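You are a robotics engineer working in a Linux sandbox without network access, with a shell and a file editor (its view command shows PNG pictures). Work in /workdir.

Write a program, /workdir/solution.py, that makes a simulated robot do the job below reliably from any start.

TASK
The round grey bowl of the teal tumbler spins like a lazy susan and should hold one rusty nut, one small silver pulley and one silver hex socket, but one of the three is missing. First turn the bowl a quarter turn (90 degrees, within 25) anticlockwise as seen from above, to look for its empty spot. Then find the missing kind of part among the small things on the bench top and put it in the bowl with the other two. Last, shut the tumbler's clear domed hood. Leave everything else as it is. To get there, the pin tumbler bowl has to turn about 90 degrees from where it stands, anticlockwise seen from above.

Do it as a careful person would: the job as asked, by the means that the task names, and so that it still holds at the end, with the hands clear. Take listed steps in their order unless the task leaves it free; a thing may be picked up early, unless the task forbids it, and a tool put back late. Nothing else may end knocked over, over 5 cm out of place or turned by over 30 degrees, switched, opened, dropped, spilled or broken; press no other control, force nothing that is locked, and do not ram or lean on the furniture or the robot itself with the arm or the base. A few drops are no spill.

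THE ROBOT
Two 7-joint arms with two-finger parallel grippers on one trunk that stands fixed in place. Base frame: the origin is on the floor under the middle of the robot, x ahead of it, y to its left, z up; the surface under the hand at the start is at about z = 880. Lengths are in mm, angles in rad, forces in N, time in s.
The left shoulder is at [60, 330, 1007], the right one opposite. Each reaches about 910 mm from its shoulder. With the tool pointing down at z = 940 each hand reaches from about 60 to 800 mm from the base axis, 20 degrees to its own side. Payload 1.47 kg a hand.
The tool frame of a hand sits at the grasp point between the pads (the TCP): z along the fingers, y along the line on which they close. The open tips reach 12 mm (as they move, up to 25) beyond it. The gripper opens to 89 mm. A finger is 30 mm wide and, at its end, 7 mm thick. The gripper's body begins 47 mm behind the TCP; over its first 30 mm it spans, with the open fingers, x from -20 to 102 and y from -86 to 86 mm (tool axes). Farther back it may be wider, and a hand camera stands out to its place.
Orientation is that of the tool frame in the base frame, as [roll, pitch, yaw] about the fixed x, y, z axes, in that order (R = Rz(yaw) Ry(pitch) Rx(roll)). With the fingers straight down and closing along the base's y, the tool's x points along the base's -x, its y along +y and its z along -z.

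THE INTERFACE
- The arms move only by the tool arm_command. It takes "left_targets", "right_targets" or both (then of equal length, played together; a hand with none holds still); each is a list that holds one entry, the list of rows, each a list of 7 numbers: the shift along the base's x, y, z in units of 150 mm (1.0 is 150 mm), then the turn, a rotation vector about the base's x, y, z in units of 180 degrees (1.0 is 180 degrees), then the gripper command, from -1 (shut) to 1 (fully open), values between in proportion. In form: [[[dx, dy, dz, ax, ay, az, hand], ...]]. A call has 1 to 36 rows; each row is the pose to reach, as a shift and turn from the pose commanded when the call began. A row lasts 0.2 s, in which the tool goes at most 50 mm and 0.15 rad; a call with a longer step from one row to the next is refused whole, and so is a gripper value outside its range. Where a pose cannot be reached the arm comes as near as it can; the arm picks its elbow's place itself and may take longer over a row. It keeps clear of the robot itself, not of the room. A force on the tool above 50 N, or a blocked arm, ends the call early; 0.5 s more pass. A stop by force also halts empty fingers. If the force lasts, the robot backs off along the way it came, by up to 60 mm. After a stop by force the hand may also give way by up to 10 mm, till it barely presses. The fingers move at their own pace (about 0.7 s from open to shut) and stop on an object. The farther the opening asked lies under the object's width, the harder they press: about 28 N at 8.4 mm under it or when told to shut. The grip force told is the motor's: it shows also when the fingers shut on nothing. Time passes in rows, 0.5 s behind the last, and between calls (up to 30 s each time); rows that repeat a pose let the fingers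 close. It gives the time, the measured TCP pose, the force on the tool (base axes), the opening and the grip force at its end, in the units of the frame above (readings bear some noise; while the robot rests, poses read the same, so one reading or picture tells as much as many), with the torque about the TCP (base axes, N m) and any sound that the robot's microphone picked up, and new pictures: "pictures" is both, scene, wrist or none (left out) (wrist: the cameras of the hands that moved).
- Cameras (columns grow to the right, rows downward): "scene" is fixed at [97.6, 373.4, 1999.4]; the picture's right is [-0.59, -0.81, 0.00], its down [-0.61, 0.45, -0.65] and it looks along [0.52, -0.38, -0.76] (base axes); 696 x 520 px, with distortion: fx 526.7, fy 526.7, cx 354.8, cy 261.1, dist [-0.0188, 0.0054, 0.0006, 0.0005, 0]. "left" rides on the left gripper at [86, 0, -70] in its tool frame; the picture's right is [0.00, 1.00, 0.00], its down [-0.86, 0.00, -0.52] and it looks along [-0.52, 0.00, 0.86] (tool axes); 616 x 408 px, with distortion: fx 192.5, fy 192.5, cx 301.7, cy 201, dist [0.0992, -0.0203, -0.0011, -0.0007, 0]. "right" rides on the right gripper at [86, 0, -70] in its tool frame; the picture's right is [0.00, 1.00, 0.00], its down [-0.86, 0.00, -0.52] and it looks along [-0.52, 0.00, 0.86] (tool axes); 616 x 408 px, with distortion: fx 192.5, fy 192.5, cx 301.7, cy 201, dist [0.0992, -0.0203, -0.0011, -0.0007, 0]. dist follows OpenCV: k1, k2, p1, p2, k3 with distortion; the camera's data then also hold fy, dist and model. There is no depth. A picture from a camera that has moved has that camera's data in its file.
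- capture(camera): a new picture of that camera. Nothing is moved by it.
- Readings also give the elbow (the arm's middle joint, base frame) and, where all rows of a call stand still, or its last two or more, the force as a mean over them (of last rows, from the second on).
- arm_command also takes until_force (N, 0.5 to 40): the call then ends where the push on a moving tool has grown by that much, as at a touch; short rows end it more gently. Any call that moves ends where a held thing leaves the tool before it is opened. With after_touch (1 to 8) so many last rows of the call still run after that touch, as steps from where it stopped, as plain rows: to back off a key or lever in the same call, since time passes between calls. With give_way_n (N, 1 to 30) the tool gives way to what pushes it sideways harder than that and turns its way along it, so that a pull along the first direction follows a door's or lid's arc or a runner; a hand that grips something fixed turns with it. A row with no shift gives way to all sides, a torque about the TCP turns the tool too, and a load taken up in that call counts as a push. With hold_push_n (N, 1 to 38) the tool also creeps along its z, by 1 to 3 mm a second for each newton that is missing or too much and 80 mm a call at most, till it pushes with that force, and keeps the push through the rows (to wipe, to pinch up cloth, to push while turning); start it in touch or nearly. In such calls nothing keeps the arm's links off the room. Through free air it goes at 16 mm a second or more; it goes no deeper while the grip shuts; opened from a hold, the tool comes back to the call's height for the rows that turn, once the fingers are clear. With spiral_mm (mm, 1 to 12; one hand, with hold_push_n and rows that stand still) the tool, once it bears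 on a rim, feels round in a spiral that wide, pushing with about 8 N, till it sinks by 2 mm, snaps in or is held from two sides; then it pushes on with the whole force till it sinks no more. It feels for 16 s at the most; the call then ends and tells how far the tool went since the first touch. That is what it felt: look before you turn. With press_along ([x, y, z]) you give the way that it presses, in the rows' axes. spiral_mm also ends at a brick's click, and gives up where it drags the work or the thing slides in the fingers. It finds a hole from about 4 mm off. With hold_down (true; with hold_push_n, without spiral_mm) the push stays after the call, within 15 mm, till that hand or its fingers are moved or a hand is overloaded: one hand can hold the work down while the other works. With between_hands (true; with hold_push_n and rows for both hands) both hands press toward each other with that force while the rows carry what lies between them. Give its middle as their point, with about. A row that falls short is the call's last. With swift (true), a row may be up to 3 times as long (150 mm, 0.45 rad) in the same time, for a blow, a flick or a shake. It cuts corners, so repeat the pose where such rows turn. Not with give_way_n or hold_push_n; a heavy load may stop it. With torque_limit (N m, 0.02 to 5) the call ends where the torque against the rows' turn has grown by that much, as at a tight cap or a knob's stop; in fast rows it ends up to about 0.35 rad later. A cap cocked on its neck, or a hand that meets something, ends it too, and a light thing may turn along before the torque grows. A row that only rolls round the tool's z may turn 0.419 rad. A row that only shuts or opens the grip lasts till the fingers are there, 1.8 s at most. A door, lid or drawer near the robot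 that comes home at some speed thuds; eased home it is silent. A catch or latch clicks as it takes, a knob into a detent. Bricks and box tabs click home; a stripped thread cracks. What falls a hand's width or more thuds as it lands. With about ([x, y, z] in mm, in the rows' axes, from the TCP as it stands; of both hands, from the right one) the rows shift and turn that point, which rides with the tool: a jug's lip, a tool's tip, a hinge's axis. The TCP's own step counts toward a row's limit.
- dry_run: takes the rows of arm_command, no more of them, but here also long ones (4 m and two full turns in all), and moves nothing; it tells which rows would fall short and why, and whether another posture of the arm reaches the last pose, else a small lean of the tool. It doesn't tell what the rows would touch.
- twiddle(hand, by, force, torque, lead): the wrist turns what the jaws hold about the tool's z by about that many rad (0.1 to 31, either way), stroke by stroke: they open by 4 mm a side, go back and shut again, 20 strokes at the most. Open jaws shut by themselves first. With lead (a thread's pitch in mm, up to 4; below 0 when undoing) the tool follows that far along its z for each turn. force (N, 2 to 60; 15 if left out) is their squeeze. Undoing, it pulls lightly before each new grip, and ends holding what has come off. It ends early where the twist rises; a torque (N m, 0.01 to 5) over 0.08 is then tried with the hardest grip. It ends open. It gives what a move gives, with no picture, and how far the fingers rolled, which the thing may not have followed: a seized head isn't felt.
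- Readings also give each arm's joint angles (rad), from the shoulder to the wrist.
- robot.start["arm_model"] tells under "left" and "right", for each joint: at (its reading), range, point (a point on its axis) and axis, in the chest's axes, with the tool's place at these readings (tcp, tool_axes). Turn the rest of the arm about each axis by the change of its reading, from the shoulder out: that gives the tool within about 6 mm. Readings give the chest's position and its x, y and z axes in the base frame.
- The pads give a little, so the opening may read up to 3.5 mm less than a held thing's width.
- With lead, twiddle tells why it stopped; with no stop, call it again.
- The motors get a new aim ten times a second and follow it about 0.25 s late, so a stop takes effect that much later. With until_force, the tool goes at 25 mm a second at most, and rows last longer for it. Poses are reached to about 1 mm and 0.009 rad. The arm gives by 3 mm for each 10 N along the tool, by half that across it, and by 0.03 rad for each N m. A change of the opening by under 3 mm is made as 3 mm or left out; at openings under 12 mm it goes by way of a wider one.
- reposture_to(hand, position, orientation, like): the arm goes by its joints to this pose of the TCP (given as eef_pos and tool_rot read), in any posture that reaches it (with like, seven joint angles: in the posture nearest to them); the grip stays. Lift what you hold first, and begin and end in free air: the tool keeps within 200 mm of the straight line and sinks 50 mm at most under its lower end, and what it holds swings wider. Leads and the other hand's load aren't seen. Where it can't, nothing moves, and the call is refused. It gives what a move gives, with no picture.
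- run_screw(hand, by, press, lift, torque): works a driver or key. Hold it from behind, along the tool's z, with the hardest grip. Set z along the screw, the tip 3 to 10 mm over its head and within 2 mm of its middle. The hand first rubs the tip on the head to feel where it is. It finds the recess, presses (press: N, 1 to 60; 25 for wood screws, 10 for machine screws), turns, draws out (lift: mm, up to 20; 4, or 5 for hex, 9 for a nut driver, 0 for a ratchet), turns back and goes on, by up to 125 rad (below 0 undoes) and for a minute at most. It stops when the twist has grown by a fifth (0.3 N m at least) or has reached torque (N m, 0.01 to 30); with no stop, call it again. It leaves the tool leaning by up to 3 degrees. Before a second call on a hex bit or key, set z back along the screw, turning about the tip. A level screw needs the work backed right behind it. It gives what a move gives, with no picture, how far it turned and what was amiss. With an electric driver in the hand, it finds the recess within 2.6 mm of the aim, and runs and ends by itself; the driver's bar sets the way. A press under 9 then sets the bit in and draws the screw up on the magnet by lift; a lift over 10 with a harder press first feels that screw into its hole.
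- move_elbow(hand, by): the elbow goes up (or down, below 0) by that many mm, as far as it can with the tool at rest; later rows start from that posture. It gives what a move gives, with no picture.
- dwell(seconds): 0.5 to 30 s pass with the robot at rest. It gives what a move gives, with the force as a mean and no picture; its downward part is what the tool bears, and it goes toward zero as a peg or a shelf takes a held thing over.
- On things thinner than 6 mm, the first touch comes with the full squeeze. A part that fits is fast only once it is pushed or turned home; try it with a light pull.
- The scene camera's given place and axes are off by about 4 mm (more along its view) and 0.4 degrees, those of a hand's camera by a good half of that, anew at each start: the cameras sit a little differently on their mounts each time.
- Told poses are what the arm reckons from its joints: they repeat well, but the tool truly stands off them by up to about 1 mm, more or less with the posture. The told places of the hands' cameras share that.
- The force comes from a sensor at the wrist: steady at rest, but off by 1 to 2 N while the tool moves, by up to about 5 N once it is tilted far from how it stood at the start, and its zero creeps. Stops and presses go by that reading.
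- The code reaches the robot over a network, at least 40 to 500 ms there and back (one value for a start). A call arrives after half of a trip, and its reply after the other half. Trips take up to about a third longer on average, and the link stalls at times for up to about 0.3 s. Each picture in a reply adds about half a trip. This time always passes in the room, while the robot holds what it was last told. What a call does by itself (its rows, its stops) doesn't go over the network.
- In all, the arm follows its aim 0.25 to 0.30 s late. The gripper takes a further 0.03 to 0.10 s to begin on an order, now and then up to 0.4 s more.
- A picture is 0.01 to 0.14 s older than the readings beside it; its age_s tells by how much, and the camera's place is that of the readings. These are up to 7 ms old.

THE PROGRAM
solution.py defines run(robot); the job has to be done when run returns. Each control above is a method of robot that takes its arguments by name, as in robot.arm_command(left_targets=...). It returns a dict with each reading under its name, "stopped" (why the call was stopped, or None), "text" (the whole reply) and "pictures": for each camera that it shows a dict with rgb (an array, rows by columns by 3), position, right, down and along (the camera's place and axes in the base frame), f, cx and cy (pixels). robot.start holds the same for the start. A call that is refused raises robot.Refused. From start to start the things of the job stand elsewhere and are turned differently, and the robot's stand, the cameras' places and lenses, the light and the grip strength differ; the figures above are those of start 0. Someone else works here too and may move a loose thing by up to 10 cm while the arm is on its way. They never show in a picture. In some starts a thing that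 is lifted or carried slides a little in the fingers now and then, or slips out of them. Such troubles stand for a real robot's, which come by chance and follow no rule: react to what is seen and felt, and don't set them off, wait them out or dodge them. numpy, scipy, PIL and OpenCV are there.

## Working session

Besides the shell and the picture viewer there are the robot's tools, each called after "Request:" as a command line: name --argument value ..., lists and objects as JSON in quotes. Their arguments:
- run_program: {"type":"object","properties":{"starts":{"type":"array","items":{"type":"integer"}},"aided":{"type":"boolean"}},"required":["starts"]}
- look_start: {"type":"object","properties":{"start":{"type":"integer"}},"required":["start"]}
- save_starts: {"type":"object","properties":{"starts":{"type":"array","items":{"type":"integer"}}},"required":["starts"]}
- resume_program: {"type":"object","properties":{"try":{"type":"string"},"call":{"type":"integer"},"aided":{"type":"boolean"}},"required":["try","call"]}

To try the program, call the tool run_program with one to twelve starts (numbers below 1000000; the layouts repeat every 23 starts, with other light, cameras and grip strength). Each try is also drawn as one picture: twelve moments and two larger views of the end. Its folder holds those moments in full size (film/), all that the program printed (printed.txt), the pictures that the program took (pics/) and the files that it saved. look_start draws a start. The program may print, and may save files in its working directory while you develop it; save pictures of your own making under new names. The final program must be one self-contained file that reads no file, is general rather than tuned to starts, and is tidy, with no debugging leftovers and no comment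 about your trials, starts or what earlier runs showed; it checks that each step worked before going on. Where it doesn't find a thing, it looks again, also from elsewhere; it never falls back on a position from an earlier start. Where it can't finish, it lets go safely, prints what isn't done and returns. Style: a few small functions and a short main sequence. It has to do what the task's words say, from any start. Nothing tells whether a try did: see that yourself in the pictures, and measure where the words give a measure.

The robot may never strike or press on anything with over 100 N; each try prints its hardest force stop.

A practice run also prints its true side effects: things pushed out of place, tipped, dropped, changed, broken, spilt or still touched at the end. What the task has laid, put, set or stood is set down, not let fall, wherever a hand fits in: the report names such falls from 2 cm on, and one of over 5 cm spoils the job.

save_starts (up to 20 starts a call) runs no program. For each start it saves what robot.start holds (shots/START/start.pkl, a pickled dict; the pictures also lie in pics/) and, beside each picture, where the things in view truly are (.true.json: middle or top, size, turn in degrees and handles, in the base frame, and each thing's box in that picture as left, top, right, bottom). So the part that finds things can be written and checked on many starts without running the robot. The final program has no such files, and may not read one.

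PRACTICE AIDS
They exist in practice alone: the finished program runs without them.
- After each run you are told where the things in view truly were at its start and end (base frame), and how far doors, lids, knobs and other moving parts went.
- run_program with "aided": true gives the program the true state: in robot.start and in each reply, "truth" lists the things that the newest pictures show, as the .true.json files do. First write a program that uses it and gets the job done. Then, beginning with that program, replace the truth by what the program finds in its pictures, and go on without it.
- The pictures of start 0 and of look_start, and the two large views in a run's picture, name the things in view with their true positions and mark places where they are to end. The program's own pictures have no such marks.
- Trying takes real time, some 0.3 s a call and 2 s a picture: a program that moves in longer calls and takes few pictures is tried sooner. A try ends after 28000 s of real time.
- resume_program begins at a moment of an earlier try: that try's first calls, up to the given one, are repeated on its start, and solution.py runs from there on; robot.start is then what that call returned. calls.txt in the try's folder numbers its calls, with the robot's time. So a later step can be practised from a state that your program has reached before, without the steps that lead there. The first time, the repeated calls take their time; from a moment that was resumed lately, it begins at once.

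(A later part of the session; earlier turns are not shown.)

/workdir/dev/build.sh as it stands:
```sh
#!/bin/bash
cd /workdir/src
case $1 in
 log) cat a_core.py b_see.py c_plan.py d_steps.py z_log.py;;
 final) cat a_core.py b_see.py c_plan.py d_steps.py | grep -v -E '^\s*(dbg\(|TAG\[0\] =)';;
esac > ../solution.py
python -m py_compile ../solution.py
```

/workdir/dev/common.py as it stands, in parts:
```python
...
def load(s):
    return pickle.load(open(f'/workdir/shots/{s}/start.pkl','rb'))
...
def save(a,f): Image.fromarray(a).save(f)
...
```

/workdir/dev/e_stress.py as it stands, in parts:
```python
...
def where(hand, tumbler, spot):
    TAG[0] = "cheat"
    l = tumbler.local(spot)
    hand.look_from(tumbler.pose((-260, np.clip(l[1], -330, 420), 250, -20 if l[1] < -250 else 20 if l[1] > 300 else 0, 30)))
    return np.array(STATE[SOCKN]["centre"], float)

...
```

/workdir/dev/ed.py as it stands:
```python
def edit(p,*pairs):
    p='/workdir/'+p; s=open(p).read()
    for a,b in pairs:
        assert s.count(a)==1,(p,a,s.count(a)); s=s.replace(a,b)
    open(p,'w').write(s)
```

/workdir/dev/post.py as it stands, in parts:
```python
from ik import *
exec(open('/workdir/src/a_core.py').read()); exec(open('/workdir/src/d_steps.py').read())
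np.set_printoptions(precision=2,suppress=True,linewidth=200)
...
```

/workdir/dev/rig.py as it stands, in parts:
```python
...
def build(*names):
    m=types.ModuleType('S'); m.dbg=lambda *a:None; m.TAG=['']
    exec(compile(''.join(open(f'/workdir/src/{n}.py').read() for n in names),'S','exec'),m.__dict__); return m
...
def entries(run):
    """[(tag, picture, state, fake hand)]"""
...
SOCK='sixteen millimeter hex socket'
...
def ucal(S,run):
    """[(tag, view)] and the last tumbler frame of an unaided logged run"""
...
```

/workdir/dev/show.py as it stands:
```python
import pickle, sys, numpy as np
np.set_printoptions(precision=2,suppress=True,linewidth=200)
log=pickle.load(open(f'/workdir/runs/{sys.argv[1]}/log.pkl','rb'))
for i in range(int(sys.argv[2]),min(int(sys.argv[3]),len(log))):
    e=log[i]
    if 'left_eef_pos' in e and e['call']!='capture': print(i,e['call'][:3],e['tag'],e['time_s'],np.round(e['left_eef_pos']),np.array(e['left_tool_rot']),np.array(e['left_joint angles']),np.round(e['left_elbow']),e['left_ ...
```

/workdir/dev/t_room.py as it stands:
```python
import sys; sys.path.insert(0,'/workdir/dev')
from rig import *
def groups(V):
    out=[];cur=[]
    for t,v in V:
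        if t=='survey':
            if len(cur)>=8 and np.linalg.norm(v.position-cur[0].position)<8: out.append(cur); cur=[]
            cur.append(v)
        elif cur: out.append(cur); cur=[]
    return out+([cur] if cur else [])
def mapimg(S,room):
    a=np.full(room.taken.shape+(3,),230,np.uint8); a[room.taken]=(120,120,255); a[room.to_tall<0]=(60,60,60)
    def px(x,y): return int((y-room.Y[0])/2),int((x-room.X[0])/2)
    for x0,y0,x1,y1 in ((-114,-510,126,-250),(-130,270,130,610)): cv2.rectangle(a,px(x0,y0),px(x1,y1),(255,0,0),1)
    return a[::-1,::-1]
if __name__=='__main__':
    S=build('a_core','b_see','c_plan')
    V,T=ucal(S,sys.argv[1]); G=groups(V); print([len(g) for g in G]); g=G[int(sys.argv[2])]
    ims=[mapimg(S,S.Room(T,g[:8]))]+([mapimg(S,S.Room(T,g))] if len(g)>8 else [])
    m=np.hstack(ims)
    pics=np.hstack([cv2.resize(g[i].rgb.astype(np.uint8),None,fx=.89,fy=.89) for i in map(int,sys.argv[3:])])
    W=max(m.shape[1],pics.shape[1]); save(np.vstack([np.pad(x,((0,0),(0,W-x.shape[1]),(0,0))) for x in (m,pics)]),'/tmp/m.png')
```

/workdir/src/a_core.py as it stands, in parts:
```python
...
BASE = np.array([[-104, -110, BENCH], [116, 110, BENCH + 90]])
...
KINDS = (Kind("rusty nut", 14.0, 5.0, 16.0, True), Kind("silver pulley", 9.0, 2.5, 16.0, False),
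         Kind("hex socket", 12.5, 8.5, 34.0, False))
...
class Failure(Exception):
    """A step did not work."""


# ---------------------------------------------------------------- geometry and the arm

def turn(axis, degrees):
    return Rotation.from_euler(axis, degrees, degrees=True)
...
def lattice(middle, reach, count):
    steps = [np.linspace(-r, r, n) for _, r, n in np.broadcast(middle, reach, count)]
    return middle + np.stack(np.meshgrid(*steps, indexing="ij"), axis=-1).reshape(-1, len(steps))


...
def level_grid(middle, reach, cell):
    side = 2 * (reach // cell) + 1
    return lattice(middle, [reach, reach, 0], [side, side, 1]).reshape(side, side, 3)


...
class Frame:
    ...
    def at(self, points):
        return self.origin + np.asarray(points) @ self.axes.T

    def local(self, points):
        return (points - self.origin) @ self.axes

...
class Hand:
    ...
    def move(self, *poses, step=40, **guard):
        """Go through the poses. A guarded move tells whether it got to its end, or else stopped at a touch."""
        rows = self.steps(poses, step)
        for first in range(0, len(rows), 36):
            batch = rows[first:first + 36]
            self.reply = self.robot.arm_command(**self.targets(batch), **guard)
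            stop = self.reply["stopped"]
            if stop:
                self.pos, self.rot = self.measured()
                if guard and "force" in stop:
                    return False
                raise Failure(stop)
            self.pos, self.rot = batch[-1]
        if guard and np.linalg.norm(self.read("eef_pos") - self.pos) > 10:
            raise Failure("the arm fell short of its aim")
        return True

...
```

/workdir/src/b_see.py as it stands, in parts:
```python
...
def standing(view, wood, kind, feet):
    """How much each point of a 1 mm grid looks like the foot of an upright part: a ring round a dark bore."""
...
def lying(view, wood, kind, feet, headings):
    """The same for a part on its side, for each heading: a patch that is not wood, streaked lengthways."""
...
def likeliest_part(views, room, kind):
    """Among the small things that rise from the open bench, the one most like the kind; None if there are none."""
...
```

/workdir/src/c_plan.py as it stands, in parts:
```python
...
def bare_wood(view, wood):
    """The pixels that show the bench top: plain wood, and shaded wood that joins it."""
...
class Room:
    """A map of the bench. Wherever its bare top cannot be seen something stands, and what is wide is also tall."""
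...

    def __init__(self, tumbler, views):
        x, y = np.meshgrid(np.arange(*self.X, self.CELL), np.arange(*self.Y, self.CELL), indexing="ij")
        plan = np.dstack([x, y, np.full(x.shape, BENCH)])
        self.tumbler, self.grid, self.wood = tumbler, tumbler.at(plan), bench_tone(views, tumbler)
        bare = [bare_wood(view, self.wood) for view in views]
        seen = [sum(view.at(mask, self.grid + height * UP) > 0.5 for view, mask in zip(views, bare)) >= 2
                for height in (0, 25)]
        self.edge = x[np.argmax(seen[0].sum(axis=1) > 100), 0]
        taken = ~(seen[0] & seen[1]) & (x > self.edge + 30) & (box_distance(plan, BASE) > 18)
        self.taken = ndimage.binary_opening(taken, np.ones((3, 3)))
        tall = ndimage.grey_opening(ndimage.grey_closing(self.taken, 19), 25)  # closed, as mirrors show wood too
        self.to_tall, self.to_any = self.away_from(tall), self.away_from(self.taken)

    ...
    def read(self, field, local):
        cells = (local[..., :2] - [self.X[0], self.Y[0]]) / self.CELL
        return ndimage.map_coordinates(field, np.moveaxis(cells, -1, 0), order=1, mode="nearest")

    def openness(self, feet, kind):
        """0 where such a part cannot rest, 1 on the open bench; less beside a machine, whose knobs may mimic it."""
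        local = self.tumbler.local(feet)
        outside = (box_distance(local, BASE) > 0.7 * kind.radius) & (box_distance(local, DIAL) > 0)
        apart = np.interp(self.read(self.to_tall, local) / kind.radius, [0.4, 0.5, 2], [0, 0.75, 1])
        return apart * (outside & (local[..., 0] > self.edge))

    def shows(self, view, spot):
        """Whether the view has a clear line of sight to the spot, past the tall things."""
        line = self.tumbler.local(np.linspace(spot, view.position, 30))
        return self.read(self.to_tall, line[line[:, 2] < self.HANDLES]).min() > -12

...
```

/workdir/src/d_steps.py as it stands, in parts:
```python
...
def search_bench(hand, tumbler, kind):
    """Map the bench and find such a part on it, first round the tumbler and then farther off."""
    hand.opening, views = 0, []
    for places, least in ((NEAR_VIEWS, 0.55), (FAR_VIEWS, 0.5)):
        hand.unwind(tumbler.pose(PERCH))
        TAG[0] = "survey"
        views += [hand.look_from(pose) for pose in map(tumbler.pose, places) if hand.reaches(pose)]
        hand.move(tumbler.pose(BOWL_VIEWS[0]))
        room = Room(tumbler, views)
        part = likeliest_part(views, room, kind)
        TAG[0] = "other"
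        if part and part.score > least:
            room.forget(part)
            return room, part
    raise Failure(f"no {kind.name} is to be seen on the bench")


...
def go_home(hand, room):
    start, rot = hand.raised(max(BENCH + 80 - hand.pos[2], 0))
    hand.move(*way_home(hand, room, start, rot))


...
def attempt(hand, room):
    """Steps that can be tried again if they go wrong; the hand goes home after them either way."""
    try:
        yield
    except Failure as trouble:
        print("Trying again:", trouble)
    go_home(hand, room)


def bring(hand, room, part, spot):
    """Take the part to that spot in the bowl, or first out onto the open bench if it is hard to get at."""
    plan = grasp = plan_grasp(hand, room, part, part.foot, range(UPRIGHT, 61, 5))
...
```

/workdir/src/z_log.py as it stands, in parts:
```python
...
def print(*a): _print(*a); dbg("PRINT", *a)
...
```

```bash
cd /workdir; bash dev/build.sh log; cat > dev/drops.py <<'E'
import sys,glob
for f in sorted(sum([glob.glob(f'/workdir/runs/{a}*/notes.txt') for a in sys.argv[1:]],[])):
    print('==',f.split('/')[3]); out=''; prev=''
    for l in open(f):
        l=l.strip()
        if l.startswith('parts'):
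            if out: print(out)
            out=l[6:l.index(']')+5]
        elif l.startswith('TRUE'): out+=' T'+l[5:]
        elif l.startswith('plan') and prev.startswith('TRUE'): out+=' G'+l[l.index(']')+1:]
        elif l.startswith('rake'): out+=' R'+l[l.index(']')+1:]
        elif l.startswith('width'): out+=' w'+l.split()[1]
        elif l.startswith('DROP'): out+=' >drop'
        elif l.startswith('PRINT'): out+=' !'+l[6:].replace('Trying again: ','')[:32]
        prev=l
    print(out)
E
python dev/drops.py 019 | tr -s ' '
```

```text
== 019_start23
0.90 [ -31. -158.] Non T[ -34.8 -158.8 897. ] -98.0 G 46.0 (10.0, 43.0, 8.6) w25.0 >drop
0.79 [ -71. -204.] 100 T[ -78.1 -201.5 893. ] -170.0 G -44.0 (35.0, 55.0, 7.5) w25.0 >drop
0.76 [ -40. -186.] 150 T[ -43.9 -183.7 893. ] 58.0 G -28.0 (10.0, 37.0, 5.5) w25.3 >drop
0.64 [ -70. -225.] 140 T[ -71.2 -222.6 893. ] 51.0 G -44.0 (60.0, 31.0, 2.5) w25.3 >drop !the hand met something on its wa >drop !the hand met something on its wa !CRASH "solution.py", line 839, i
== 019_start30
0.97 [-183. -91.] Non T[-184. -91.4 897. ] 152.0 G -34.0 (10.0, 49.0, 13.0) w25.2 >drop
0.76 [ -93. -200.] 120 T[ -92.7 -202. 893. ] -155.0 G -44.0 (35.0, 55.0, 9.1) w25.2 >drop
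0.77 [ -89. -140.] 100 T[ -88.3 -141. 893. ] 4.0 G 66.0 (10.0, 55.0, 5.7) w25.2 >drop
0.55 [ -51. -230.] 140
0.65 [-113. 570.] 80 T[ -47.8 -228.2 893. ] -136.0 G -90.0 (25.0, 31.0, -2.0) R (0.0, 10.0, -15.0, 0.0, -4.4) !the hand met something on its wa
0.54 [ -50. -231.] 130
0.57 [-81. 250.] 90 T[ -47.8 -228.2 893. ] -136.0 G 90.0 (40.0, 43.0, 9.3) !the hand met something on its wa
0.55 [ -49. -231.] 130
0.57 [-81. 255.] 90 T[ -47.8 -228.2 893. ] -136.0 G 90.0 (25.0, 55.0, 11.4) !the hand met something on its wa
0.56 [ -50. -231.] 130 T[ -47.8 -228.2 893. ] -136.0 G -56.0 (45.0, 31.0, -2.0) R (0.0, 20.0, -30.0, 7.0, 7.2) !STUCK
== 019_start35
0.87 [-108. -199.] Non T[-110.2 -199. 897. ] 165.0 G -14.0 (20.0, 49.0, 13.0) w0.0 !the hex socket did not come with
0.92 [-158. -178.] Non T[-160.2 -177. 897. ] 164.0 G -10.0 (10.0, 49.0, 13.0) w25.3 !stopped in row 2 (left hand): th !CRASH ve
== 019_start46
0.89 [ -28. -158.] Non T[ -30.5 -157.1 897. ] -98.0 G 46.0 (10.0, 43.0, 8.7) w0.0 !the hex socket did not come with
0.96 [ -79. -180.] Non T[ -82.3 -179.6 897. ] -75.0 G -2.0 (60.0, 49.0, 13.0) w25.2 >drop
0.76 [ -45. -186.] 140 T[ -45.2 -182.2 893. ] -123.0 G -40.0 (20.0, 37.0, 7.0) w25.2 >drop !stopped in row 5 (left hand): th
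0.62 [-128. -17.] 160 T[-129.7 -14. 893. ] -110.0 G -18.0 (50.0, 31.0, 2.9) w24.8 >drop !stopped in row 7 (left hand): th
0.97 [-183. -2.] Non T[-186.8 -1.5 897. ] -120.0 G -48.0 (10.0, 49.0, 13.0) w25.2 >drop
0.77 [ -93. -198.] 120 T[ -97.1 -195.7 893. ] -150.0 G -42.0 (30.0, 55.0, 8.9) w25.2 >drop !stopped in row 36 (left hand): t
0.80 [-116. -147.] 50 T[-118.5 -147.9 893. ] 135.0 G 50.0 (10.0, 49.0, 12.5) w25.2 >drop
0.81 [ -22. -214.] 40 T[ -19.9 -216. 893. ] -46.0 G -44.0 (40.0, 43.0, 3.1) w34.0 >drop !stopped in row 4 (left hand): th
0.77 [-132. -134.] 110 T[-134.7 -132. 893. ] 20.0 G 20.0 (10.0, 55.0, 11.5) w34.0 >drop !stopped in row 9 (left hand): th
0.80 [-198. -12.] 50 T[-200.7 -13.6 893. ] -42.0 G 50.0 (10.0, 49.0, 10.9) w24.8 !stopped in row 2 (left hand): th
0.79 [-204. -10.] 50 T[-204.7 -12.6 893. ] -42.0 G -40.0 (10.0, 55.0, 11.5) w34.0 >drop !the hand met something on its wa >drop
0.81 [-103. -214.] 30 T[-102.9 -216.7 893. ] -59.0 G -56.0 (55.0, 55.0, 8.7) w34.0 >drop
0.77 [-103. -142.] 120 T[-106.6 -143.8 893. ] 30.0 G 90.0 (10.0, 55.0, 9.2) w25.2 >drop
0.72 [ -60. -137.] 10 T[ -63.6 -140.4 893. ] -81.0 G 20.0 (60.0, 31.0, 1.0) R (45.0, 50.0, -30.0, 0.0, 8.0)
0.74 [-122. -114.] 140 T[-122.9 -110.9 892. ] -123.0 G 50.0 (55.0, 55.0, 11.1) w34.0 >drop !stopped in row 1 (left hand): th
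0.76 [-132. -101.] 140 T[-133. -98. 893.] -125.0 G 30.0 (55.0, 55.0, 8.2) w40.3 >drop
```

```bash
cd /workdir; tail -c 300 solution.py; python dev/show.py 019_start35 105 120 | cut -c1-230; echo; python dev/show.py 019_start23 232 252 | cut -c1-210; grep -v "^plan" runs/019_start23/notes.txt | tail -32 | head -12 | cut -c1-150
```

```text
spy)
    except Exception: print("CRASH " + traceback.format_exc()[-150:]); dbg(traceback.format_exc())
    for e in spy.log:
        for p in (e["pictures"] or {}).values(): p.pop("rgb", None)
    pickle.dump(spy.log, open("log.pkl", "wb"))
    open("notes.txt", "w").write("\n".join(NOTES) + "\n")
105 arm survey 134.8 [ 544. -100. 1200.] [-3.14 -0.79  0.  ] [ 0.6   0.24  0.38  1.36 -0.79  1.15  1.13] [ 146.  248. 1280.] 0.0 [-0.3, -0.1, -0.6] 
106 dwe survey 136.0 [ 544. -100. 1200.] [ 3.14 -0.79  0.  ] [ 0.6   0.24  0.38  1.36 -0.79  1.15  1.13] [ 146.  248. 1280.] 0.0 [-0.2, 0.0, -0.1] 
108 arm survey 138.6 [ 465.   80. 1180.] [-3.14 -1.05 -0.01] [ 0.5  -0.53  0.2   2.32 -0.9   0.67  1.25] [ -35.  370. 1286.] 0.0 [-0.3, 0.3, -0.2] 
109 arm other 151.8 [ 465.   80. 1100.] [ 3.14 -0.17 -0.17] [ 0.72 -0.14 -0.12  1.86 -0.09  1.26  0.45] [  72.  328. 1304.] 49.2 [-0.3, 0.0, 0.1] 
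110 arm other 162.7 [477. -38. 965.] [ 3.14 -0.17 -0.17] [ 0.77  0.18 -0.02  1.86 -0.11  0.95  0.64] [ 136.  257. 1286.] 49.2 [-0.6, 0.1, 0.2] 
111 arm other 165.7 [483. -97. 966.] [ 3.14 -0.17 -0.17] [ 0.86  0.34 -0.05  1.65 -0.1   1.02  0.7 ] [ 157.  220. 1266.] 49.2 [-0.4, 0.3, -0.1] 
112 arm other 168.7 [503. -97. 916.] [ 3.14 -0.17 -0.17] [ 0.84  0.43 -0.05  1.66 -0.1   0.91  0.68] [ 175.  205. 1252.] 49.2 [-0.4, 0.2, 0.1] 
113 arm other 170.3 [503. -97. 916.] [ 3.14 -0.17 -0.18] [ 0.84  0.43 -0.05  1.66 -0.1   0.91  0.67] [ 175.  206. 1252.] 25.3 [-0.6, 0.0, 0.2] 
114 arm other 173.4 [484. -98. 966.] [ 3.14 -0.17 -0.18] [ 0.85  0.34 -0.04  1.64 -0.1   1.02  0.69] [ 158.  220. 1266.] 0.0 [-0.4, 0.1, -0.2] stopped in row 2 (left hand): the held thing left the tool; the comman
115 arm other 174.2 [484. -98. 966.] [ 3.14 -0.17 -0.18] [ 0.85  0.34 -0.04  1.64 -0.1   1.02  0.69] [ 158.  220. 1266.] 0.0 [-0.4, 0.1, -0.1] stopped in row 1 (left hand): the held thing left the tool; the comman

232 arm other 378.8 [ 415.  131. 1100.] [-3.14 -1.04 -0.77] [ 0.95 -0.94 -0.59  2.83 -0.52  0.16  0.02] [ -39.  519. 1215.] 30.7 [-0.7, 0.6, 0.5] 
233 arm other 390.0 [450.  13. 977.] [-3.14 -1.04 -0.77] [ 1.16 -0.11 -0.58  2.75 -0.23 -0.56  0.05] [  91.  330. 1303.] 30.7 [-0.3, 0.8, 0.3] 
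234 arm other 395.6 [512. -80. 959.] [-3.14 -1.04 -0.77] [ 1.13  0.28 -0.5   2.36 -0.33 -0.56  0.34] [ 137.  227. 1275.] 30.7 [-0.5, 0.6, 0.4] 
235 arm other 398.5 [532. -79. 909.] [-3.14 -1.04 -0.77] [ 1.07  0.48 -0.5   2.29 -0.37 -0.69  0.41] [ 166.  188. 1246.] 30.7 [-0.4, 0.4, 1.0] 
236 arm other 399.6 [532. -79. 909.] [-3.14 -1.05 -0.77] [ 1.07  0.48 -0.5   2.29 -0.37 -0.69  0.41] [ 166.  188. 1246.] 25.3 [-0.7, 0.6, 0.7] 
237 arm other 402.3 [512. -79. 958.] [-3.14 -1.04 -0.77] [ 1.14  0.29 -0.52  2.37 -0.34 -0.56  0.35] [ 136.  226. 1275.] 25.3 [-0.7, 0.7, -0.1] 
238 arm other 408.1 [ 416.  131. 1099.] [-3.14 -1.04 -0.77] [ 0.96 -0.94 -0.61  2.82 -0.56  0.17  0.05] [ -36.  521. 1214.] 25.3 [-0.6, 0.5, 0.2] 
239 arm other 411.4 [ 415.  131. 1100.] [-3.14 -0.61  0.84] [ 0.06 -0.35  0.65  2.06 -0.41  1.36  1.61] [  -4.  302. 1296.] 25.3 [0.0, 0.6, -0.2] 
240 arm other 424.1 [480.   4. 967.] [-3.14 -0.61  0.83] [ 0.22  0.36  0.8   1.76 -0.85  1.42  2.11] [ 187.  263. 1268.] 25.3 [-0.3, 0.7, -0.3] 
241 arm other 425.3 [491.  -4. 967.] [-3.14 -0.6   0.83] [ 0.24  0.41  0.79  1.7  -0.87  1.43  2.1 ] [ 197.  258. 1261.] 25.3 [-6.8, -3.4, -0.2] 
242 arm other 427.1 [502.  -8. 960.] [-3.14 -0.6   0.83] [ 0.27  0.45  0.76  1.67 -0.9   1.43  2.1 ] [ 206.  253. 1254.] 25.3 [-1.4, 0.3, 0.0] stopped in row 4 (left hand): the force on the tool changed by as m
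243 arm other 428.1 [494.  -5. 967.] [ 3.14 -0.6   0.83] [ 0.25  0.41  0.78  1.7  -0.87  1.42  2.1 ] [ 197.  257. 1261.] 25.3 [-2.1, -7.1, -1.6] 
244 arm other 431.4 [ 415.  131. 1101.] [-3.14 -0.61  0.84] [ 0.09 -0.35  0.63  2.05 -0.41  1.36  1.62] [  -3.  305. 1297.] 25.3 [-0.4, 0.0, 0.4] 
245 arm other 432.8 [ 415.  131. 1100.] [ 3.14 -0.61  0.84] [ 0.09 -0.35  0.63  2.06 -0.41  1.36  1.62] [  -4.  305. 1297.] 25.3 [-0.3, -0.1, -0.4] 
246 arm other 434.1 [ 415.  130. 1100.] [ 3.14 -0.35  1.04] [ 0.06 -0.27  0.56  1.92 -0.21  1.47  1.67] [  25.  304. 1301.] 25.3 [-0.5, 0.7, -0.1] 
247 arm other 445.6 [471.   7. 970.] [ 3.14 -0.34  1.04] [ 0.17  0.31  0.74  1.73 -0.55  1.35  2.1 ] [ 179.  274. 1274.] 25.3 [-0.4, 0.4, -0.3] 
248 arm other 447.7 [503.  -3. 967.] [ 3.14 -0.34  1.04] [ 0.21  0.43  0.7   1.59 -0.6   1.38  2.09] [ 207.  263. 1257.] 25.3 [-2.8, -4.6, -0.7] 
249 arm other 449.2 [510.  -4. 961.] [-3.14 -0.34  1.04] [ 0.23  0.46  0.68  1.57 -0.61  1.39  2.09] [ 214.  260. 1252.] 25.3 [-1.0, 0.2, -0.8] stopped in row 4 (left hand): the force on the tool changed by as 
250 arm other 450.0 [505.  -4. 968.] [ 3.14 -0.34  1.04] [ 0.22  0.43  0.69  1.59 -0.6   1.38  2.09] [ 207.  263. 1257.] 25.3 [0.5, -5.1, -1.3] 
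251 arm other 453.3 [ 415.  131. 1101.] [-3.14 -0.35  1.05] [ 0.04 -0.26  0.58  1.92 -0.21  1.48  1.67] [  25.  302. 1301.] 25.3 [-0.9, 0.3, -0.4] 
parts 0.79 [ -71. -204.] 100 0.47 [-100.  262.] 170 0.46 [-103.  263.] 170
TRUE [ -78.1 -201.5  893. ] -170.0
width 25.0 [-0.6  0.7  0.5]
DROP [ -51.1 -205.3]
parts 0.76 [ -40. -186.] 150 0.48 [-95. 260.] 0 0.42 [-104.  264.] 170
TRUE [ -43.9 -183.7  893. ] 58.0
width 25.3 [-0.3  0.5  0.7]
DROP [ -86.4 -210. ]
parts 0.64 [ -70. -225.] 140 0.48 [-97. 260.] 0 0.41 [-104.  264.] 170
TRUE [ -71.2 -222.6  893. ] 51.0
width 25.3 [-0.7  0.6  0.7]
DROP [ -94.3 -124.4]
```

```bash
cd /workdir; grep -E "^parts|stopped" runs/019_start30/notes.txt | cut -c1-150; python dev/t_room.py 019_start30 3 4 6 7
```

```text
parts 0.97 [-183.  -91.] None 0.49 [-100.  260.] 170 0.43 [-103.  263.] 170
parts 0.76 [ -93. -200.] 120 0.47 [-100.  258.] 170 0.38 [-103.  263.] 170
parts 0.77 [ -89. -140.] 100 0.50 [-99. 259.] 170 0.37 [-113.  164.] 90
parts 0.55 [ -51. -230.] 140 0.49 [-100.  260.] 170 0.38 [-79. 136.] 80
parts 0.65 [-113.  570.] 80 0.64 [-109.  590.] 90 0.55 [ -51. -230.] 140
   [ 257 stopped: stopped in row 32 (left hand): the force on the tool changed [-4.7, -0.6, 1.9] ]
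parts 0.54 [ -50. -231.] 130 0.51 [-100.  260.] 170 0.44 [-103.  263.] 170
parts 0.57 [-81. 250.] 90 0.54 [ -50. -231.] 130 0.50 [-108.  603.] 80
   [ 341 stopped: stopped in row 2 (left hand): the force on the tool changed  [0.6, -2.1, 1.3] ]
parts 0.55 [ -49. -231.] 130 0.48 [-100.  260.] 170 0.42 [-103.  263.] 170
parts 0.57 [-81. 255.] 90 0.55 [ -50. -231.] 130 0.50 [-113.  290.] 90
   [ 423 stopped: stopped in row 18 (left hand): the force on the tool changed [0.0, -1.2, 0.2] ]
parts 0.56 [ -50. -231.] 130 0.51 [-101.  259.] 170 0.37 [-79. 136.] 80
[9, 9, 9, 17, 17, 17, 9]
```

View /tmp/m.png

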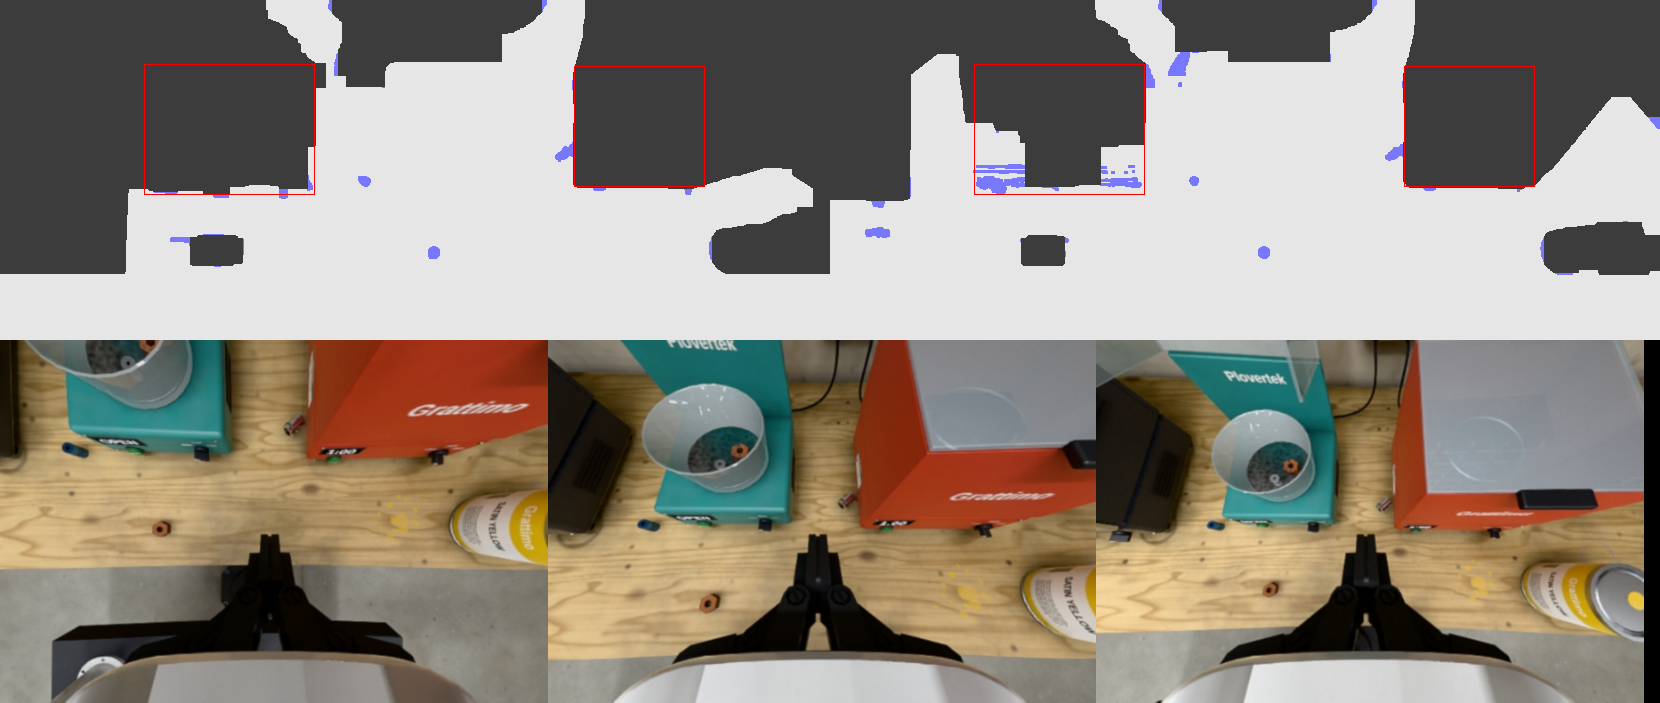

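```bash
cd /workdir; cat > /tmp/v.py <<'E'
import sys; sys.path.insert(0,'/workdir/dev')
from t_room import *
S=build('a_core','b_see','c_plan')
V,T=ucal(S,'019_start30'); g=groups(V)[3]; room=S.Room(T,g)
top=[g[i].rgb.astype(np.uint8) for i in (13,14,15)]
bot=[np.where(S.bare_wood(g[i],room.wood)[...,None],t,np.array([255,0,255],np.uint8)) for i,t in zip((13,14,15),top)]
save(cv2.resize(np.vstack([np.hstack(top),np.hstack(bot)]),None,fx=.85,fy=.85),'/tmp/m.png')
for p in ([-100,560,0],[-100,300,0],[-60,300,0]):
  for h in (0,25,60):
    P=T.at(np.array([p])+[0,0,880+h]); print(p,h,''.join({0:'.',1:'W',-1:' '}[int(np.nan_to_num(np.round(v.at(S.bare_wood(v,room.wood),P)[0]),nan=-1))] for v in g))
E
python /tmp/v.py
```

```text
[-100, 560, 0] 0 .W           ....
[-100, 560, 0] 25 .W           WWW.
[-100, 560, 0] 60 W.           ....
[-100, 300, 0] 0 W.... ...   .....
[-100, 300, 0] 25 WW..  ...   .WWWW
[-100, 300, 0] 60 W...   ..   .....
[-60, 300, 0] 0 W.... ...   .WWW.
[-60, 300, 0] 25 W...  ...   .WWW.
[-60, 300, 0] 60 W...  ...   .W.W.
```

View /tmp/m.png

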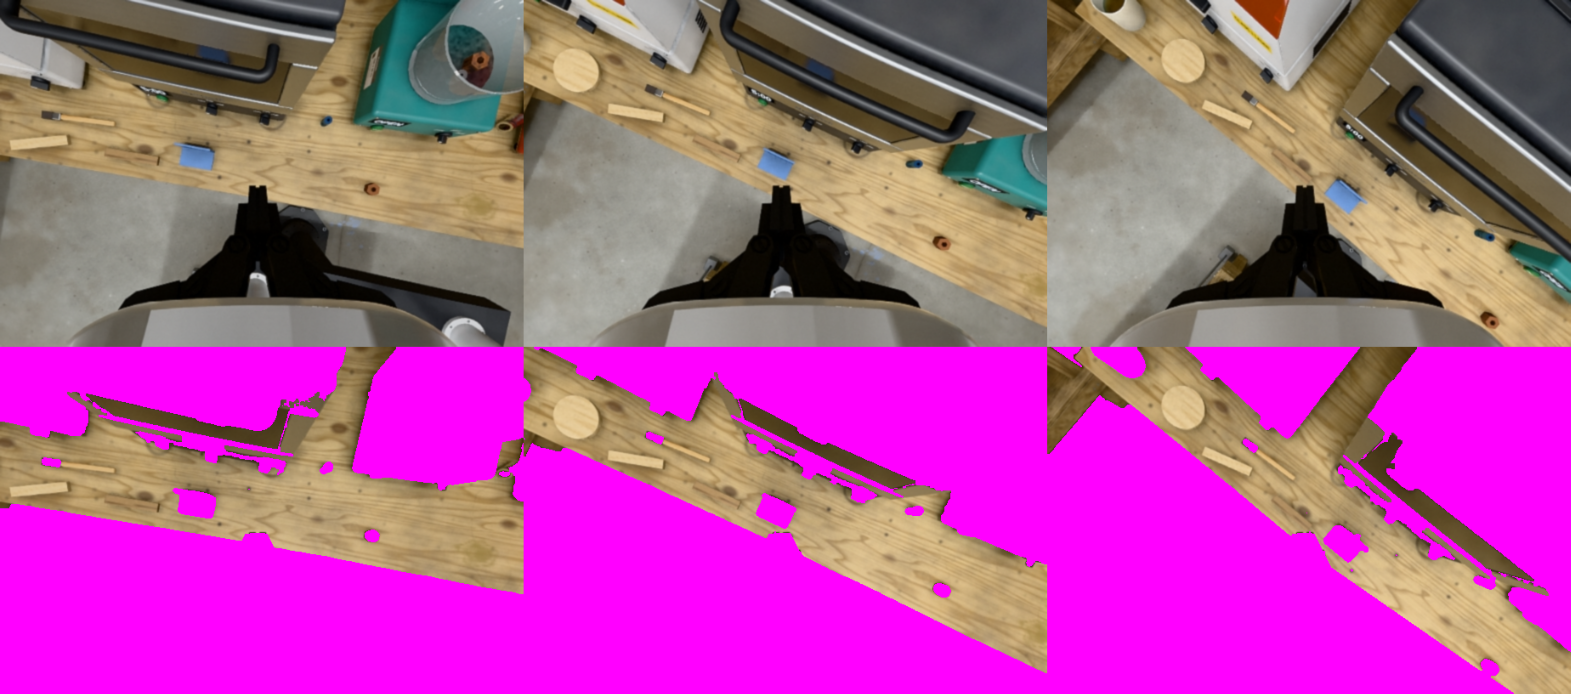

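```bash
cd /workdir; cat > solution.py <<'E'
def run(robot):
    for k in range(4):
        r = robot.arm_command(left_targets=[[[0, 0.03 * (i + 1), 0, 0, 0, 0, -1] for i in range(4)]])
        print(k, r["time_s"], r["left_eef_pos"], r["stopped"])
E
```

```text
(no output)
```

Request:
resume_program --try "019_start35" --call 114 --aided true

```text
start 35: the program ran to its end; ended at 179 s after 4 calls; force stops 0; side effects: none; picture: runs/020_start35/film.png
truly, at the start (base frame, mm): pin tumbler bowl middle [664.0, 80.0, 988.0], turned to -0.0 degrees (shut 0.0, open 360.0); sixteen millimeter hex socket middle [554.0, -119.0, 897.0], turned 165.0 degrees; pin tumbler bowl floor top [664.0, 80.0, 976.0], turned -90.0 degrees; pin tumbler hood middle [766.0, 80.0, 1227.0], turned to 110.0 degrees (shut 0.0, open 110.0); powder coat oven door middle [535.0, 520.0, 1068.0], turned to -0.0 degrees (shut 0.0, open 85.0); settled yellow quart paint can middle [425.0, -500.0, 941.0], turned -90.0 degrees; paint shaker lid middle [659.0, -300.0, 1124.0], turned to -0.0 degrees (shut 0.0, open 110.0); powder coat oven timer dial middle [531.0, 398.0, 924.0], turned to 0.0 degrees (shut 0.0, open 120.0); paint shaker timer dial middle [541.0, -382.0, 924.0], turned to 0.0 degrees (shut 0.0, open 120.0); paint shaker start button middle [546.0, -220.0, 905.0], slid to -0.0 (shut 0.0, open 3.0); paint shaker cradle middle [664.0, -300.0, 998.0], slid to -0.0 (shut -30.0, open 30.0); powder coat oven heat dial middle [531.0, 520.0, 924.0], turned to 0.0 degrees (shut 0.0, open 120.0); lead screw coupler middle [558.0, 250.0, 892.0], turned 90.0 degrees; pin tumbler start button middle [556.0, 140.0, 905.0], slid to -0.0 (shut 0.0, open 3.0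); paint shaker middle [670.0, -300.0, 1000.0], turned -90.0 degrees
truly, at the end (base frame, mm): pin tumbler bowl middle [664.0, 80.0, 988.0], turned to -0.0 degrees (shut 0.0, open 360.0); sixteen millimeter hex socket middle [484.0, -98.0, 897.0], turned 161.0 degrees; pin tumbler bowl floor top [664.0, 80.0, 976.0], turned -90.0 degrees; pin tumbler hood middle [766.0, 80.0, 1227.0], turned to 110.0 degrees (shut 0.0, open 110.0); pin tumbler timer dial middle [551.0, 18.0, 924.0], turned to 0.0 degrees (shut 0.0, open 120.0); belt pulley middle [634.0, 80.0, 984.0], turned 90.0 degrees; paint shaker start button middle [546.0, -220.0, 905.0], slid to -0.0 (shut 0.0, open 3.0); pin tumbler start button middle [556.0, 140.0, 905.0], slid to -0.0 (shut 0.0, open 3.0); pin tumbler middle [670.0, 80.0, 990.0], turned -90.0 degrees; lead screw coupler middle [558.0, 250.0, 892.0], turned 90.0 degrees; paint shaker cradle middle [664.0, -300.0, 998.0], slid to -0.0 (shut -30.0, open 30.0); paint shaker middle [670.0, -300.0, 1000.0], turned -90.0 degrees; paint shaker timer dial middle [541.0, -382.0, 924.0], turned to 0.0 degrees (shut 0.0, open 120.0); paint shaker lid middle [659.0, -300.0, 1124.0], turned to -0.0 degrees (shut 0.0, open 110.0); pin tumbler cord middle [868.0, -54.0, 936.0]; settled yellow quart paint can middle [425.0, -500.0, 941.0], turned -90.0 degrees
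truly, parts that move: pin tumbler bowl turns from 0 (shut) to 360 (open) degrees: -0 at the start, -0 to -0 on the way, -0 at the end; pin tumbler hood turns from 0 (shut) to 110 (open) degrees: 110 at the start, 110 to 110 on the way, 110 at the end; powder coat oven door turns from 0 (shut) to 85 (open) degrees: -0 at the start, -0 to -0 on the way, -0 at the end; paint shaker lid turns from 0 (shut) to 110 (open) degrees: -0 at the start, -0 to -0 on the way, -0 at the end; powder coat oven timer dial turns from 0 (shut) to 120 (open) degrees: 0 at the start, 0 to 0 on the way, 0 at the end; paint shaker timer dial turns from 0 (shut) to 120 (open) degrees: 0 at the start, 0 to 0 on the way, 0 at the end; paint shaker start button slides from 0 (shut) to 3 (open) mm: -0 at the start, -0 to -0 on the way, -0 at the end; paint shaker cradle slides from -30 (shut) to 30 (open) mm: -0 at the start, -0 to -0 on the way, -0 at the end
0 174.2 [484.3, -94.3, 965.7] stopped in row 1 (left hand): the held thing left the tool; the commanded pose is now the measured one
1 175.6 [484.4, -76.3, 965.0] None
2 177.2 [484.3, -58.6, 966.2] None
3 178.7 [484.0, -40.7, 966.2] None
```

```bash
cd /workdir; cat > /tmp/e.py <<'E'
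import sys; sys.path.insert(0,'/workdir/dev')
from ed import edit
edit('src/c_plan.py',
('def __init__(self, tumbler, views):','def __init__(self, tumbler, views, earlier=None):'),
('''        self.taken = ndimage.binary_opening(taken, np.ones((3, 3)))
''','''        if earlier:  # more views must not clear the machines' row, as steel doors mirror the wood
            taken |= earlier.taken & (x > BASE[0, 0] - 30)
        self.taken = ndimage.binary_opening(taken, np.ones((3, 3)))
'''))
edit('src/d_steps.py',
('hand.opening, views = 0, []','hand.opening, views, room = 0, [], None'),
('room = Room(tumbler, views)','room = Room(tumbler, views, room)'))
E
python /tmp/e.py; bash dev/build.sh log
cat > dev/t_cands.py <<'E'
import sys; sys.path.insert(0,'/workdir/dev')
from t_room import *
from multiprocessing import Pool
S=build('a_core','b_see','c_plan'); cv2.setNumThreads(1); K=S.KINDS[2]
def job(run):
    V,T=ucal(S,run); st={id(v):e[2] for (t,v),e in zip(V,entries(run))}; out=[]
    n0=8 if run[:3]<'014' else 9
    for k,g in enumerate(groups(V)[:MAXG.get(run,9)]):
        room=S.Room(T,g[:n0]); passes=[(g[:n0],room)]
        if len(g)>n0+2: passes.append((g,S.Room(T,g,room)))
        tr=st[id(g[-1])].get(SOCK); tr=None if tr is None else T.local(np.array(tr['centre'],float))
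        for views,room in passes:
            got=[]; real=S.locate
            def spy(vs,*a):
                p=real(vs,*a); got.append(p); return p
            S.locate=spy; S.likeliest_part(views,room,K); S.locate=real
            for p in got:
                if p.score<0.3: continue
                feet=S.level_grid(p.foot,31,1); c=slice(29,34)
                per=[(S.standing(v,room.wood,K,feet) if p.lying is None else S.lying(v,room.wood,K,feet,[p.lying])[0])[31,31] for v in views]
                l=T.local(p.foot[None]); mid=p.foot+S.lattice(np.array([0,0,12.]),[4,4,0],[3,3,1])
                out.append(dict(run=run,k=k,n=len(views),l=l[0],lying=p.lying,score=p.score,true=tr,per=np.array(per),shows=np.array([room.shows(v,p.foot) for v in views]),
                    bare=np.array([v.at(S.bare_wood(v,room.wood),mid).mean() for v in views]),to_any=room.read(room.to_any,l)[0],to_tall=room.read(room.to_tall,l)[0],open=room.openness(p.foot[None],K)[0]))
    return out
MAXG={'017_start250':3,'013_start34':2,'019_start46':16,'014_start27':3}
if __name__=='__main__':
    runs=['019_start46']+[r for r in sorted(os.listdir('runs')) if r[:3] in('013','014','019') and r!='019_start46']+['017_start250','012_start115','012_start135']
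    pickle.dump(sum(Pool(2).map(job,runs,1),[]),open('/tmp/cands.pkl','wb'))
E
time timeout 570 python dev/t_cands.py
```

```text
real	9m30.014s
user	0m0.530s
sys	0m0.093s
```

```bash
cd /workdir; pkill -f t_cands.py; (sleep 20; cat > /tmp/e.py <<'E'
import sys; sys.path.insert(0,'/workdir/dev')
from ed import edit
edit('src/a_core.py',
('''    """A step did not work."""
''','''    """A step did not work."""


class Slip(Failure):
    """A move ended because the held thing left the fingers."""
'''),
('''                raise Failure(stop)
''','''                raise Slip("the part slipped out") if "left the tool" in stop else Failure(stop)
'''))
edit('src/d_steps.py',
('''        print("Trying again:", trouble)
    go_home(hand, room)
''','''        print("Trying again:", trouble)
    for _ in range(3):  # one slip can end more than one move
        with suppress(Slip):
            return go_home(hand, room)
    raise Failure("the hand cannot get clear")
'''))
E
python /tmp/e.py; bash dev/build.sh log) & export OMP_NUM_THREADS=1 OPENBLAS_NUM_THREADS=1; time python dev/t_cands.py; wait
```

```text
real	9m32.140s
user	18m49.160s
sys	0m5.648s
```

```bash
cd /workdir; cat > /tmp/a.py <<'E'
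import pickle,numpy as np
np.set_printoptions(precision=2,suppress=True,linewidth=200)
C=pickle.load(open('/tmp/cands.pkl','rb'))
best={}
for c in C:
    k=(c['run'],c['k'],c['n']); 
    if k not in best or c['score']>best[k]['score']: best[k]=c
for c in C:
    t=c['true'] if c['true'] is not None else best[(c['run'],c['k'],c['n'])]['l']
    c['ok']=np.linalg.norm((t-c['l'])[:2])<12; c['near']=np.linalg.norm((t-c['l'])[:2])<45
    p=np.sort(c['per'][c['shows']])[::-1]; c['p']=p
    c['f']=dict(top3=p[:3].mean(),top4=p[:4].mean(),top5=p[:5].mean(),third=p[2],fourth=p[min(3,len(p)-1)],nbare=(c['bare']>0.5).sum())
def show(c): print(c['run'][1:],c['k'],c['n'],c['l'][:2].round(),c['lying'],'%.2f op %.2f any %.0f tall %.0f'%(c['score'],c['open'],c['to_any'],c['to_tall']),c['p'][:7],'bare',c['f']['nbare'])
T=[c for c in C if c['ok']]; F=[c for c in C if not c['near'] and c['open']>0]
print(len(T),len(F))
seen=set()
for c in sorted(T,key=lambda c:c['f']['top5']):
    k=(c['run'],tuple((c['l'][:2]/10).round()))
    if k not in seen and len(seen)<14: seen.add(k); show(c)
print(); seen={}
for c in sorted(F,key=lambda c:-c['score']*c['open']):
    k=tuple((c['l'][:2]/40).round()); seen[k]=seen.get(k,0)+1
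    if seen[k]<=2 and len(seen)<10: show(c)
for f in ('top3','top4','top5','third','fourth'):
    print(f,np.sort([c['f'][f]*c['open'] for c in T])[[0,3,6,10,15]],np.sort([c['f'][f]*c['open'] for c in F])[[-1,-4,-10,-30]])
print('any T',np.percentile([c['to_any'] for c in T],[50,90,97,100]))
E
python /tmp/a.py
```

```text
Traceback (most recent call last):
  File "/tmp/a.py", line 12, in <module>
    c['f']=dict(top3=p[:3].mean(),top4=p[:4].mean(),top5=p[:5].mean(),third=p[2],fourth=p[min(3,len(p)-1)],nbare=(c['bare']>0.5).sum())
                                                                            ~^^^
IndexError: index 2 is out of bounds for axis 0 with size 2
```

```bash
cd /workdir; sed -i "s/p=np.sort(c\['per'\]\[c\['shows'\]\])\[::-1\]/p=np.sort(np.r_[c['per'][c['shows']],np.zeros(5)])[::-1]/" /tmp/a.py; python /tmp/a.py
```

```text
98 435
12_start135 0 8 [  78. -186.] None 0.57 op 1.00 any -3 tall 62 [0.73 0.72 0.25 0.12 0.03 0.01 0.  ] bare 4
17_start250 0 9 [  79. -185.] None 0.69 op 1.00 any -3 tall 63 [0.7  0.7  0.68 0.08 0.02 0.02 0.  ] bare 5
13_start25 6 8 [-300.  166.] 0 0.53 op 1.00 any 12 tall 210 [0.57 0.54 0.48 0.42 0.36 0.33 0.  ] bare 0
14_start32 2 9 [-211.  -85.] 0 0.82 op 1.00 any 107 tall 193 [0.83 0.83 0.79 0.   0.   0.   0.  ] bare 5
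14_start27 2 9 [-309. -250.] 0 0.55 op 1.00 any 193 tall 195 [0.57 0.56 0.5  0.44 0.42 0.   0.  ] bare 0
14_start43 0 9 [  80. -185.] None 0.79 op 1.00 any -4 tall 63 [0.82 0.79 0.76 0.19 0.14 0.02 0.  ] bare 5
19_start30 3 9 [ -51. -230.] 140 0.60 op 0.91 any -9 tall 18 [0.63 0.61 0.57 0.55 0.37 0.23 0.2 ] bare 0
19_start46 3 9 [-128.  -17.] 160 0.62 op 1.00 any -4 tall 232 [0.67 0.63 0.56 0.55 0.49 0.48 0.41] bare 0
19_start23 3 9 [ -70. -225.] 140 0.66 op 0.97 any -5 tall 23 [0.68 0.66 0.64 0.56 0.38 0.31 0.25] bare 0
13_start24 8 8 [-134. -296.] 90 0.64 op 0.93 any -8 tall 20 [0.67 0.63 0.63 0.61 0.58 0.58 0.52] bare 0
13_start31 1 8 [-135. -289.] 90 0.65 op 0.95 any -9 tall 21 [0.66 0.66 0.64 0.63 0.55 0.46 0.34] bare 1
13_start24 4 8 [-126.   80.] 0 0.68 op 1.00 any -4 tall 204 [0.72 0.69 0.64 0.62 0.61 0.6  0.59] bare 0
13_start24 0 8 [-295. -153.] None 0.87 op 1.00 any 9 tall 208 [0.91 0.85 0.84 0.7  0.   0.   0.  ] bare 3
19_start46 13 9 [ -60. -137.] 10 0.72 op 1.00 any -9 tall 111 [0.76 0.75 0.66 0.65 0.52 0.28 0.  ] bare 0

14_start32 2 9 [-267. -463.] 140 0.74 op 1.00 any -7 tall 51 [0.85 0.75 0.61 0.   0.   0.   0.  ] bare 0
14_start32 2 14 [-267. -463.] 140 0.73 op 1.00 any 65 tall 65 [0.84 0.74 0.61 0.   0.   0.   0.  ] bare 5
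19_start46 5 9 [ 226. -155.] 120 0.65 op 1.00 any 2 tall 57 [0.67 0.64 0.63 0.   0.   0.   0.  ] bare 3
19_start46 8 9 [ 225. -153.] 120 0.64 op 1.00 any -3 tall 55 [0.69 0.65 0.59 0.   0.   0.   0.  ] bare 3
14_start32 2 14 [-109.  171.] None 0.57 op 1.00 any -5 tall 109 [0.62 0.62 0.46 0.37 0.11 0.11 0.  ] bare 0
14_start32 2 9 [-109.  171.] None 0.56 op 1.00 any -5 tall 109 [0.62 0.61 0.46 0.37 0.11 0.11 0.  ] bare 0
19_start30 6 9 [-101.  259.] 170 0.51 op 1.00 any 18 tall 25 [0.55 0.53 0.47 0.45 0.28 0.   0.  ] bare 8
19_start30 4 9 [-100.  260.] 170 0.53 op 0.96 any 17 tall 22 [0.56 0.53 0.5  0.43 0.3  0.21 0.  ] bare 8
17_start250 1 9 [-95. 257.] 0 0.50 op 1.00 any 25 tall 25 [0.54 0.49 0.48 0.35 0.33 0.   0.  ] bare 8
17_start250 0 9 [-101.  258.] 170 0.49 op 0.99 any 21 tall 24 [0.54 0.49 0.45 0.41 0.25 0.   0.  ] bare 8
19_start23 1 9 [-101.  262.] 170 0.50 op 0.93 any 17 tall 20 [0.54 0.5  0.48 0.4  0.31 0.28 0.  ] bare 6
14_start25 2 9 [-102.  261.] 170 0.50 op 0.92 any 15 tall 19 [0.53 0.49 0.48 0.35 0.33 0.29 0.  ] bare 8
19_start23 0 9 [-100.  261.] 170 0.51 op 0.89 any 15 tall 17 [0.57 0.49 0.48 0.4  0.36 0.19 0.  ] bare 7
14_start27 2 17 [-211.  796.] 100 0.45 op 1.00 any -9 tall 65 [0.5  0.46 0.4  0.   0.   0.   0.  ] bare 0
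14_start32 2 9 [-133.  458.] 80 0.55 op 0.81 any -7 tall 11 [0.58 0.54 0.53 0.48 0.22 0.17 0.  ] bare 2
14_start32 2 14 [-133.  458.] 80 0.55 op 0.81 any -7 tall 11 [0.58 0.54 0.53 0.48 0.22 0.18 0.  ] bare 2
top3 [0.51 0.53 0.55 0.55 0.56] [0.74 0.64 0.5  0.48]
top4 [0.46 0.51 0.52 0.54 0.54] [0.55 0.51 0.48 0.46]
top5 [0.37 0.48 0.49 0.51 0.52] [0.48 0.46 0.45 0.43]
third [0.25 0.49 0.5  0.52 0.53] [0.63 0.61 0.48 0.46]
fourth [0.   0.19 0.44 0.49 0.5 ] [0.46 0.45 0.44 0.4 ]
any T [ -5.42  11.98 193.19 193.19]
```

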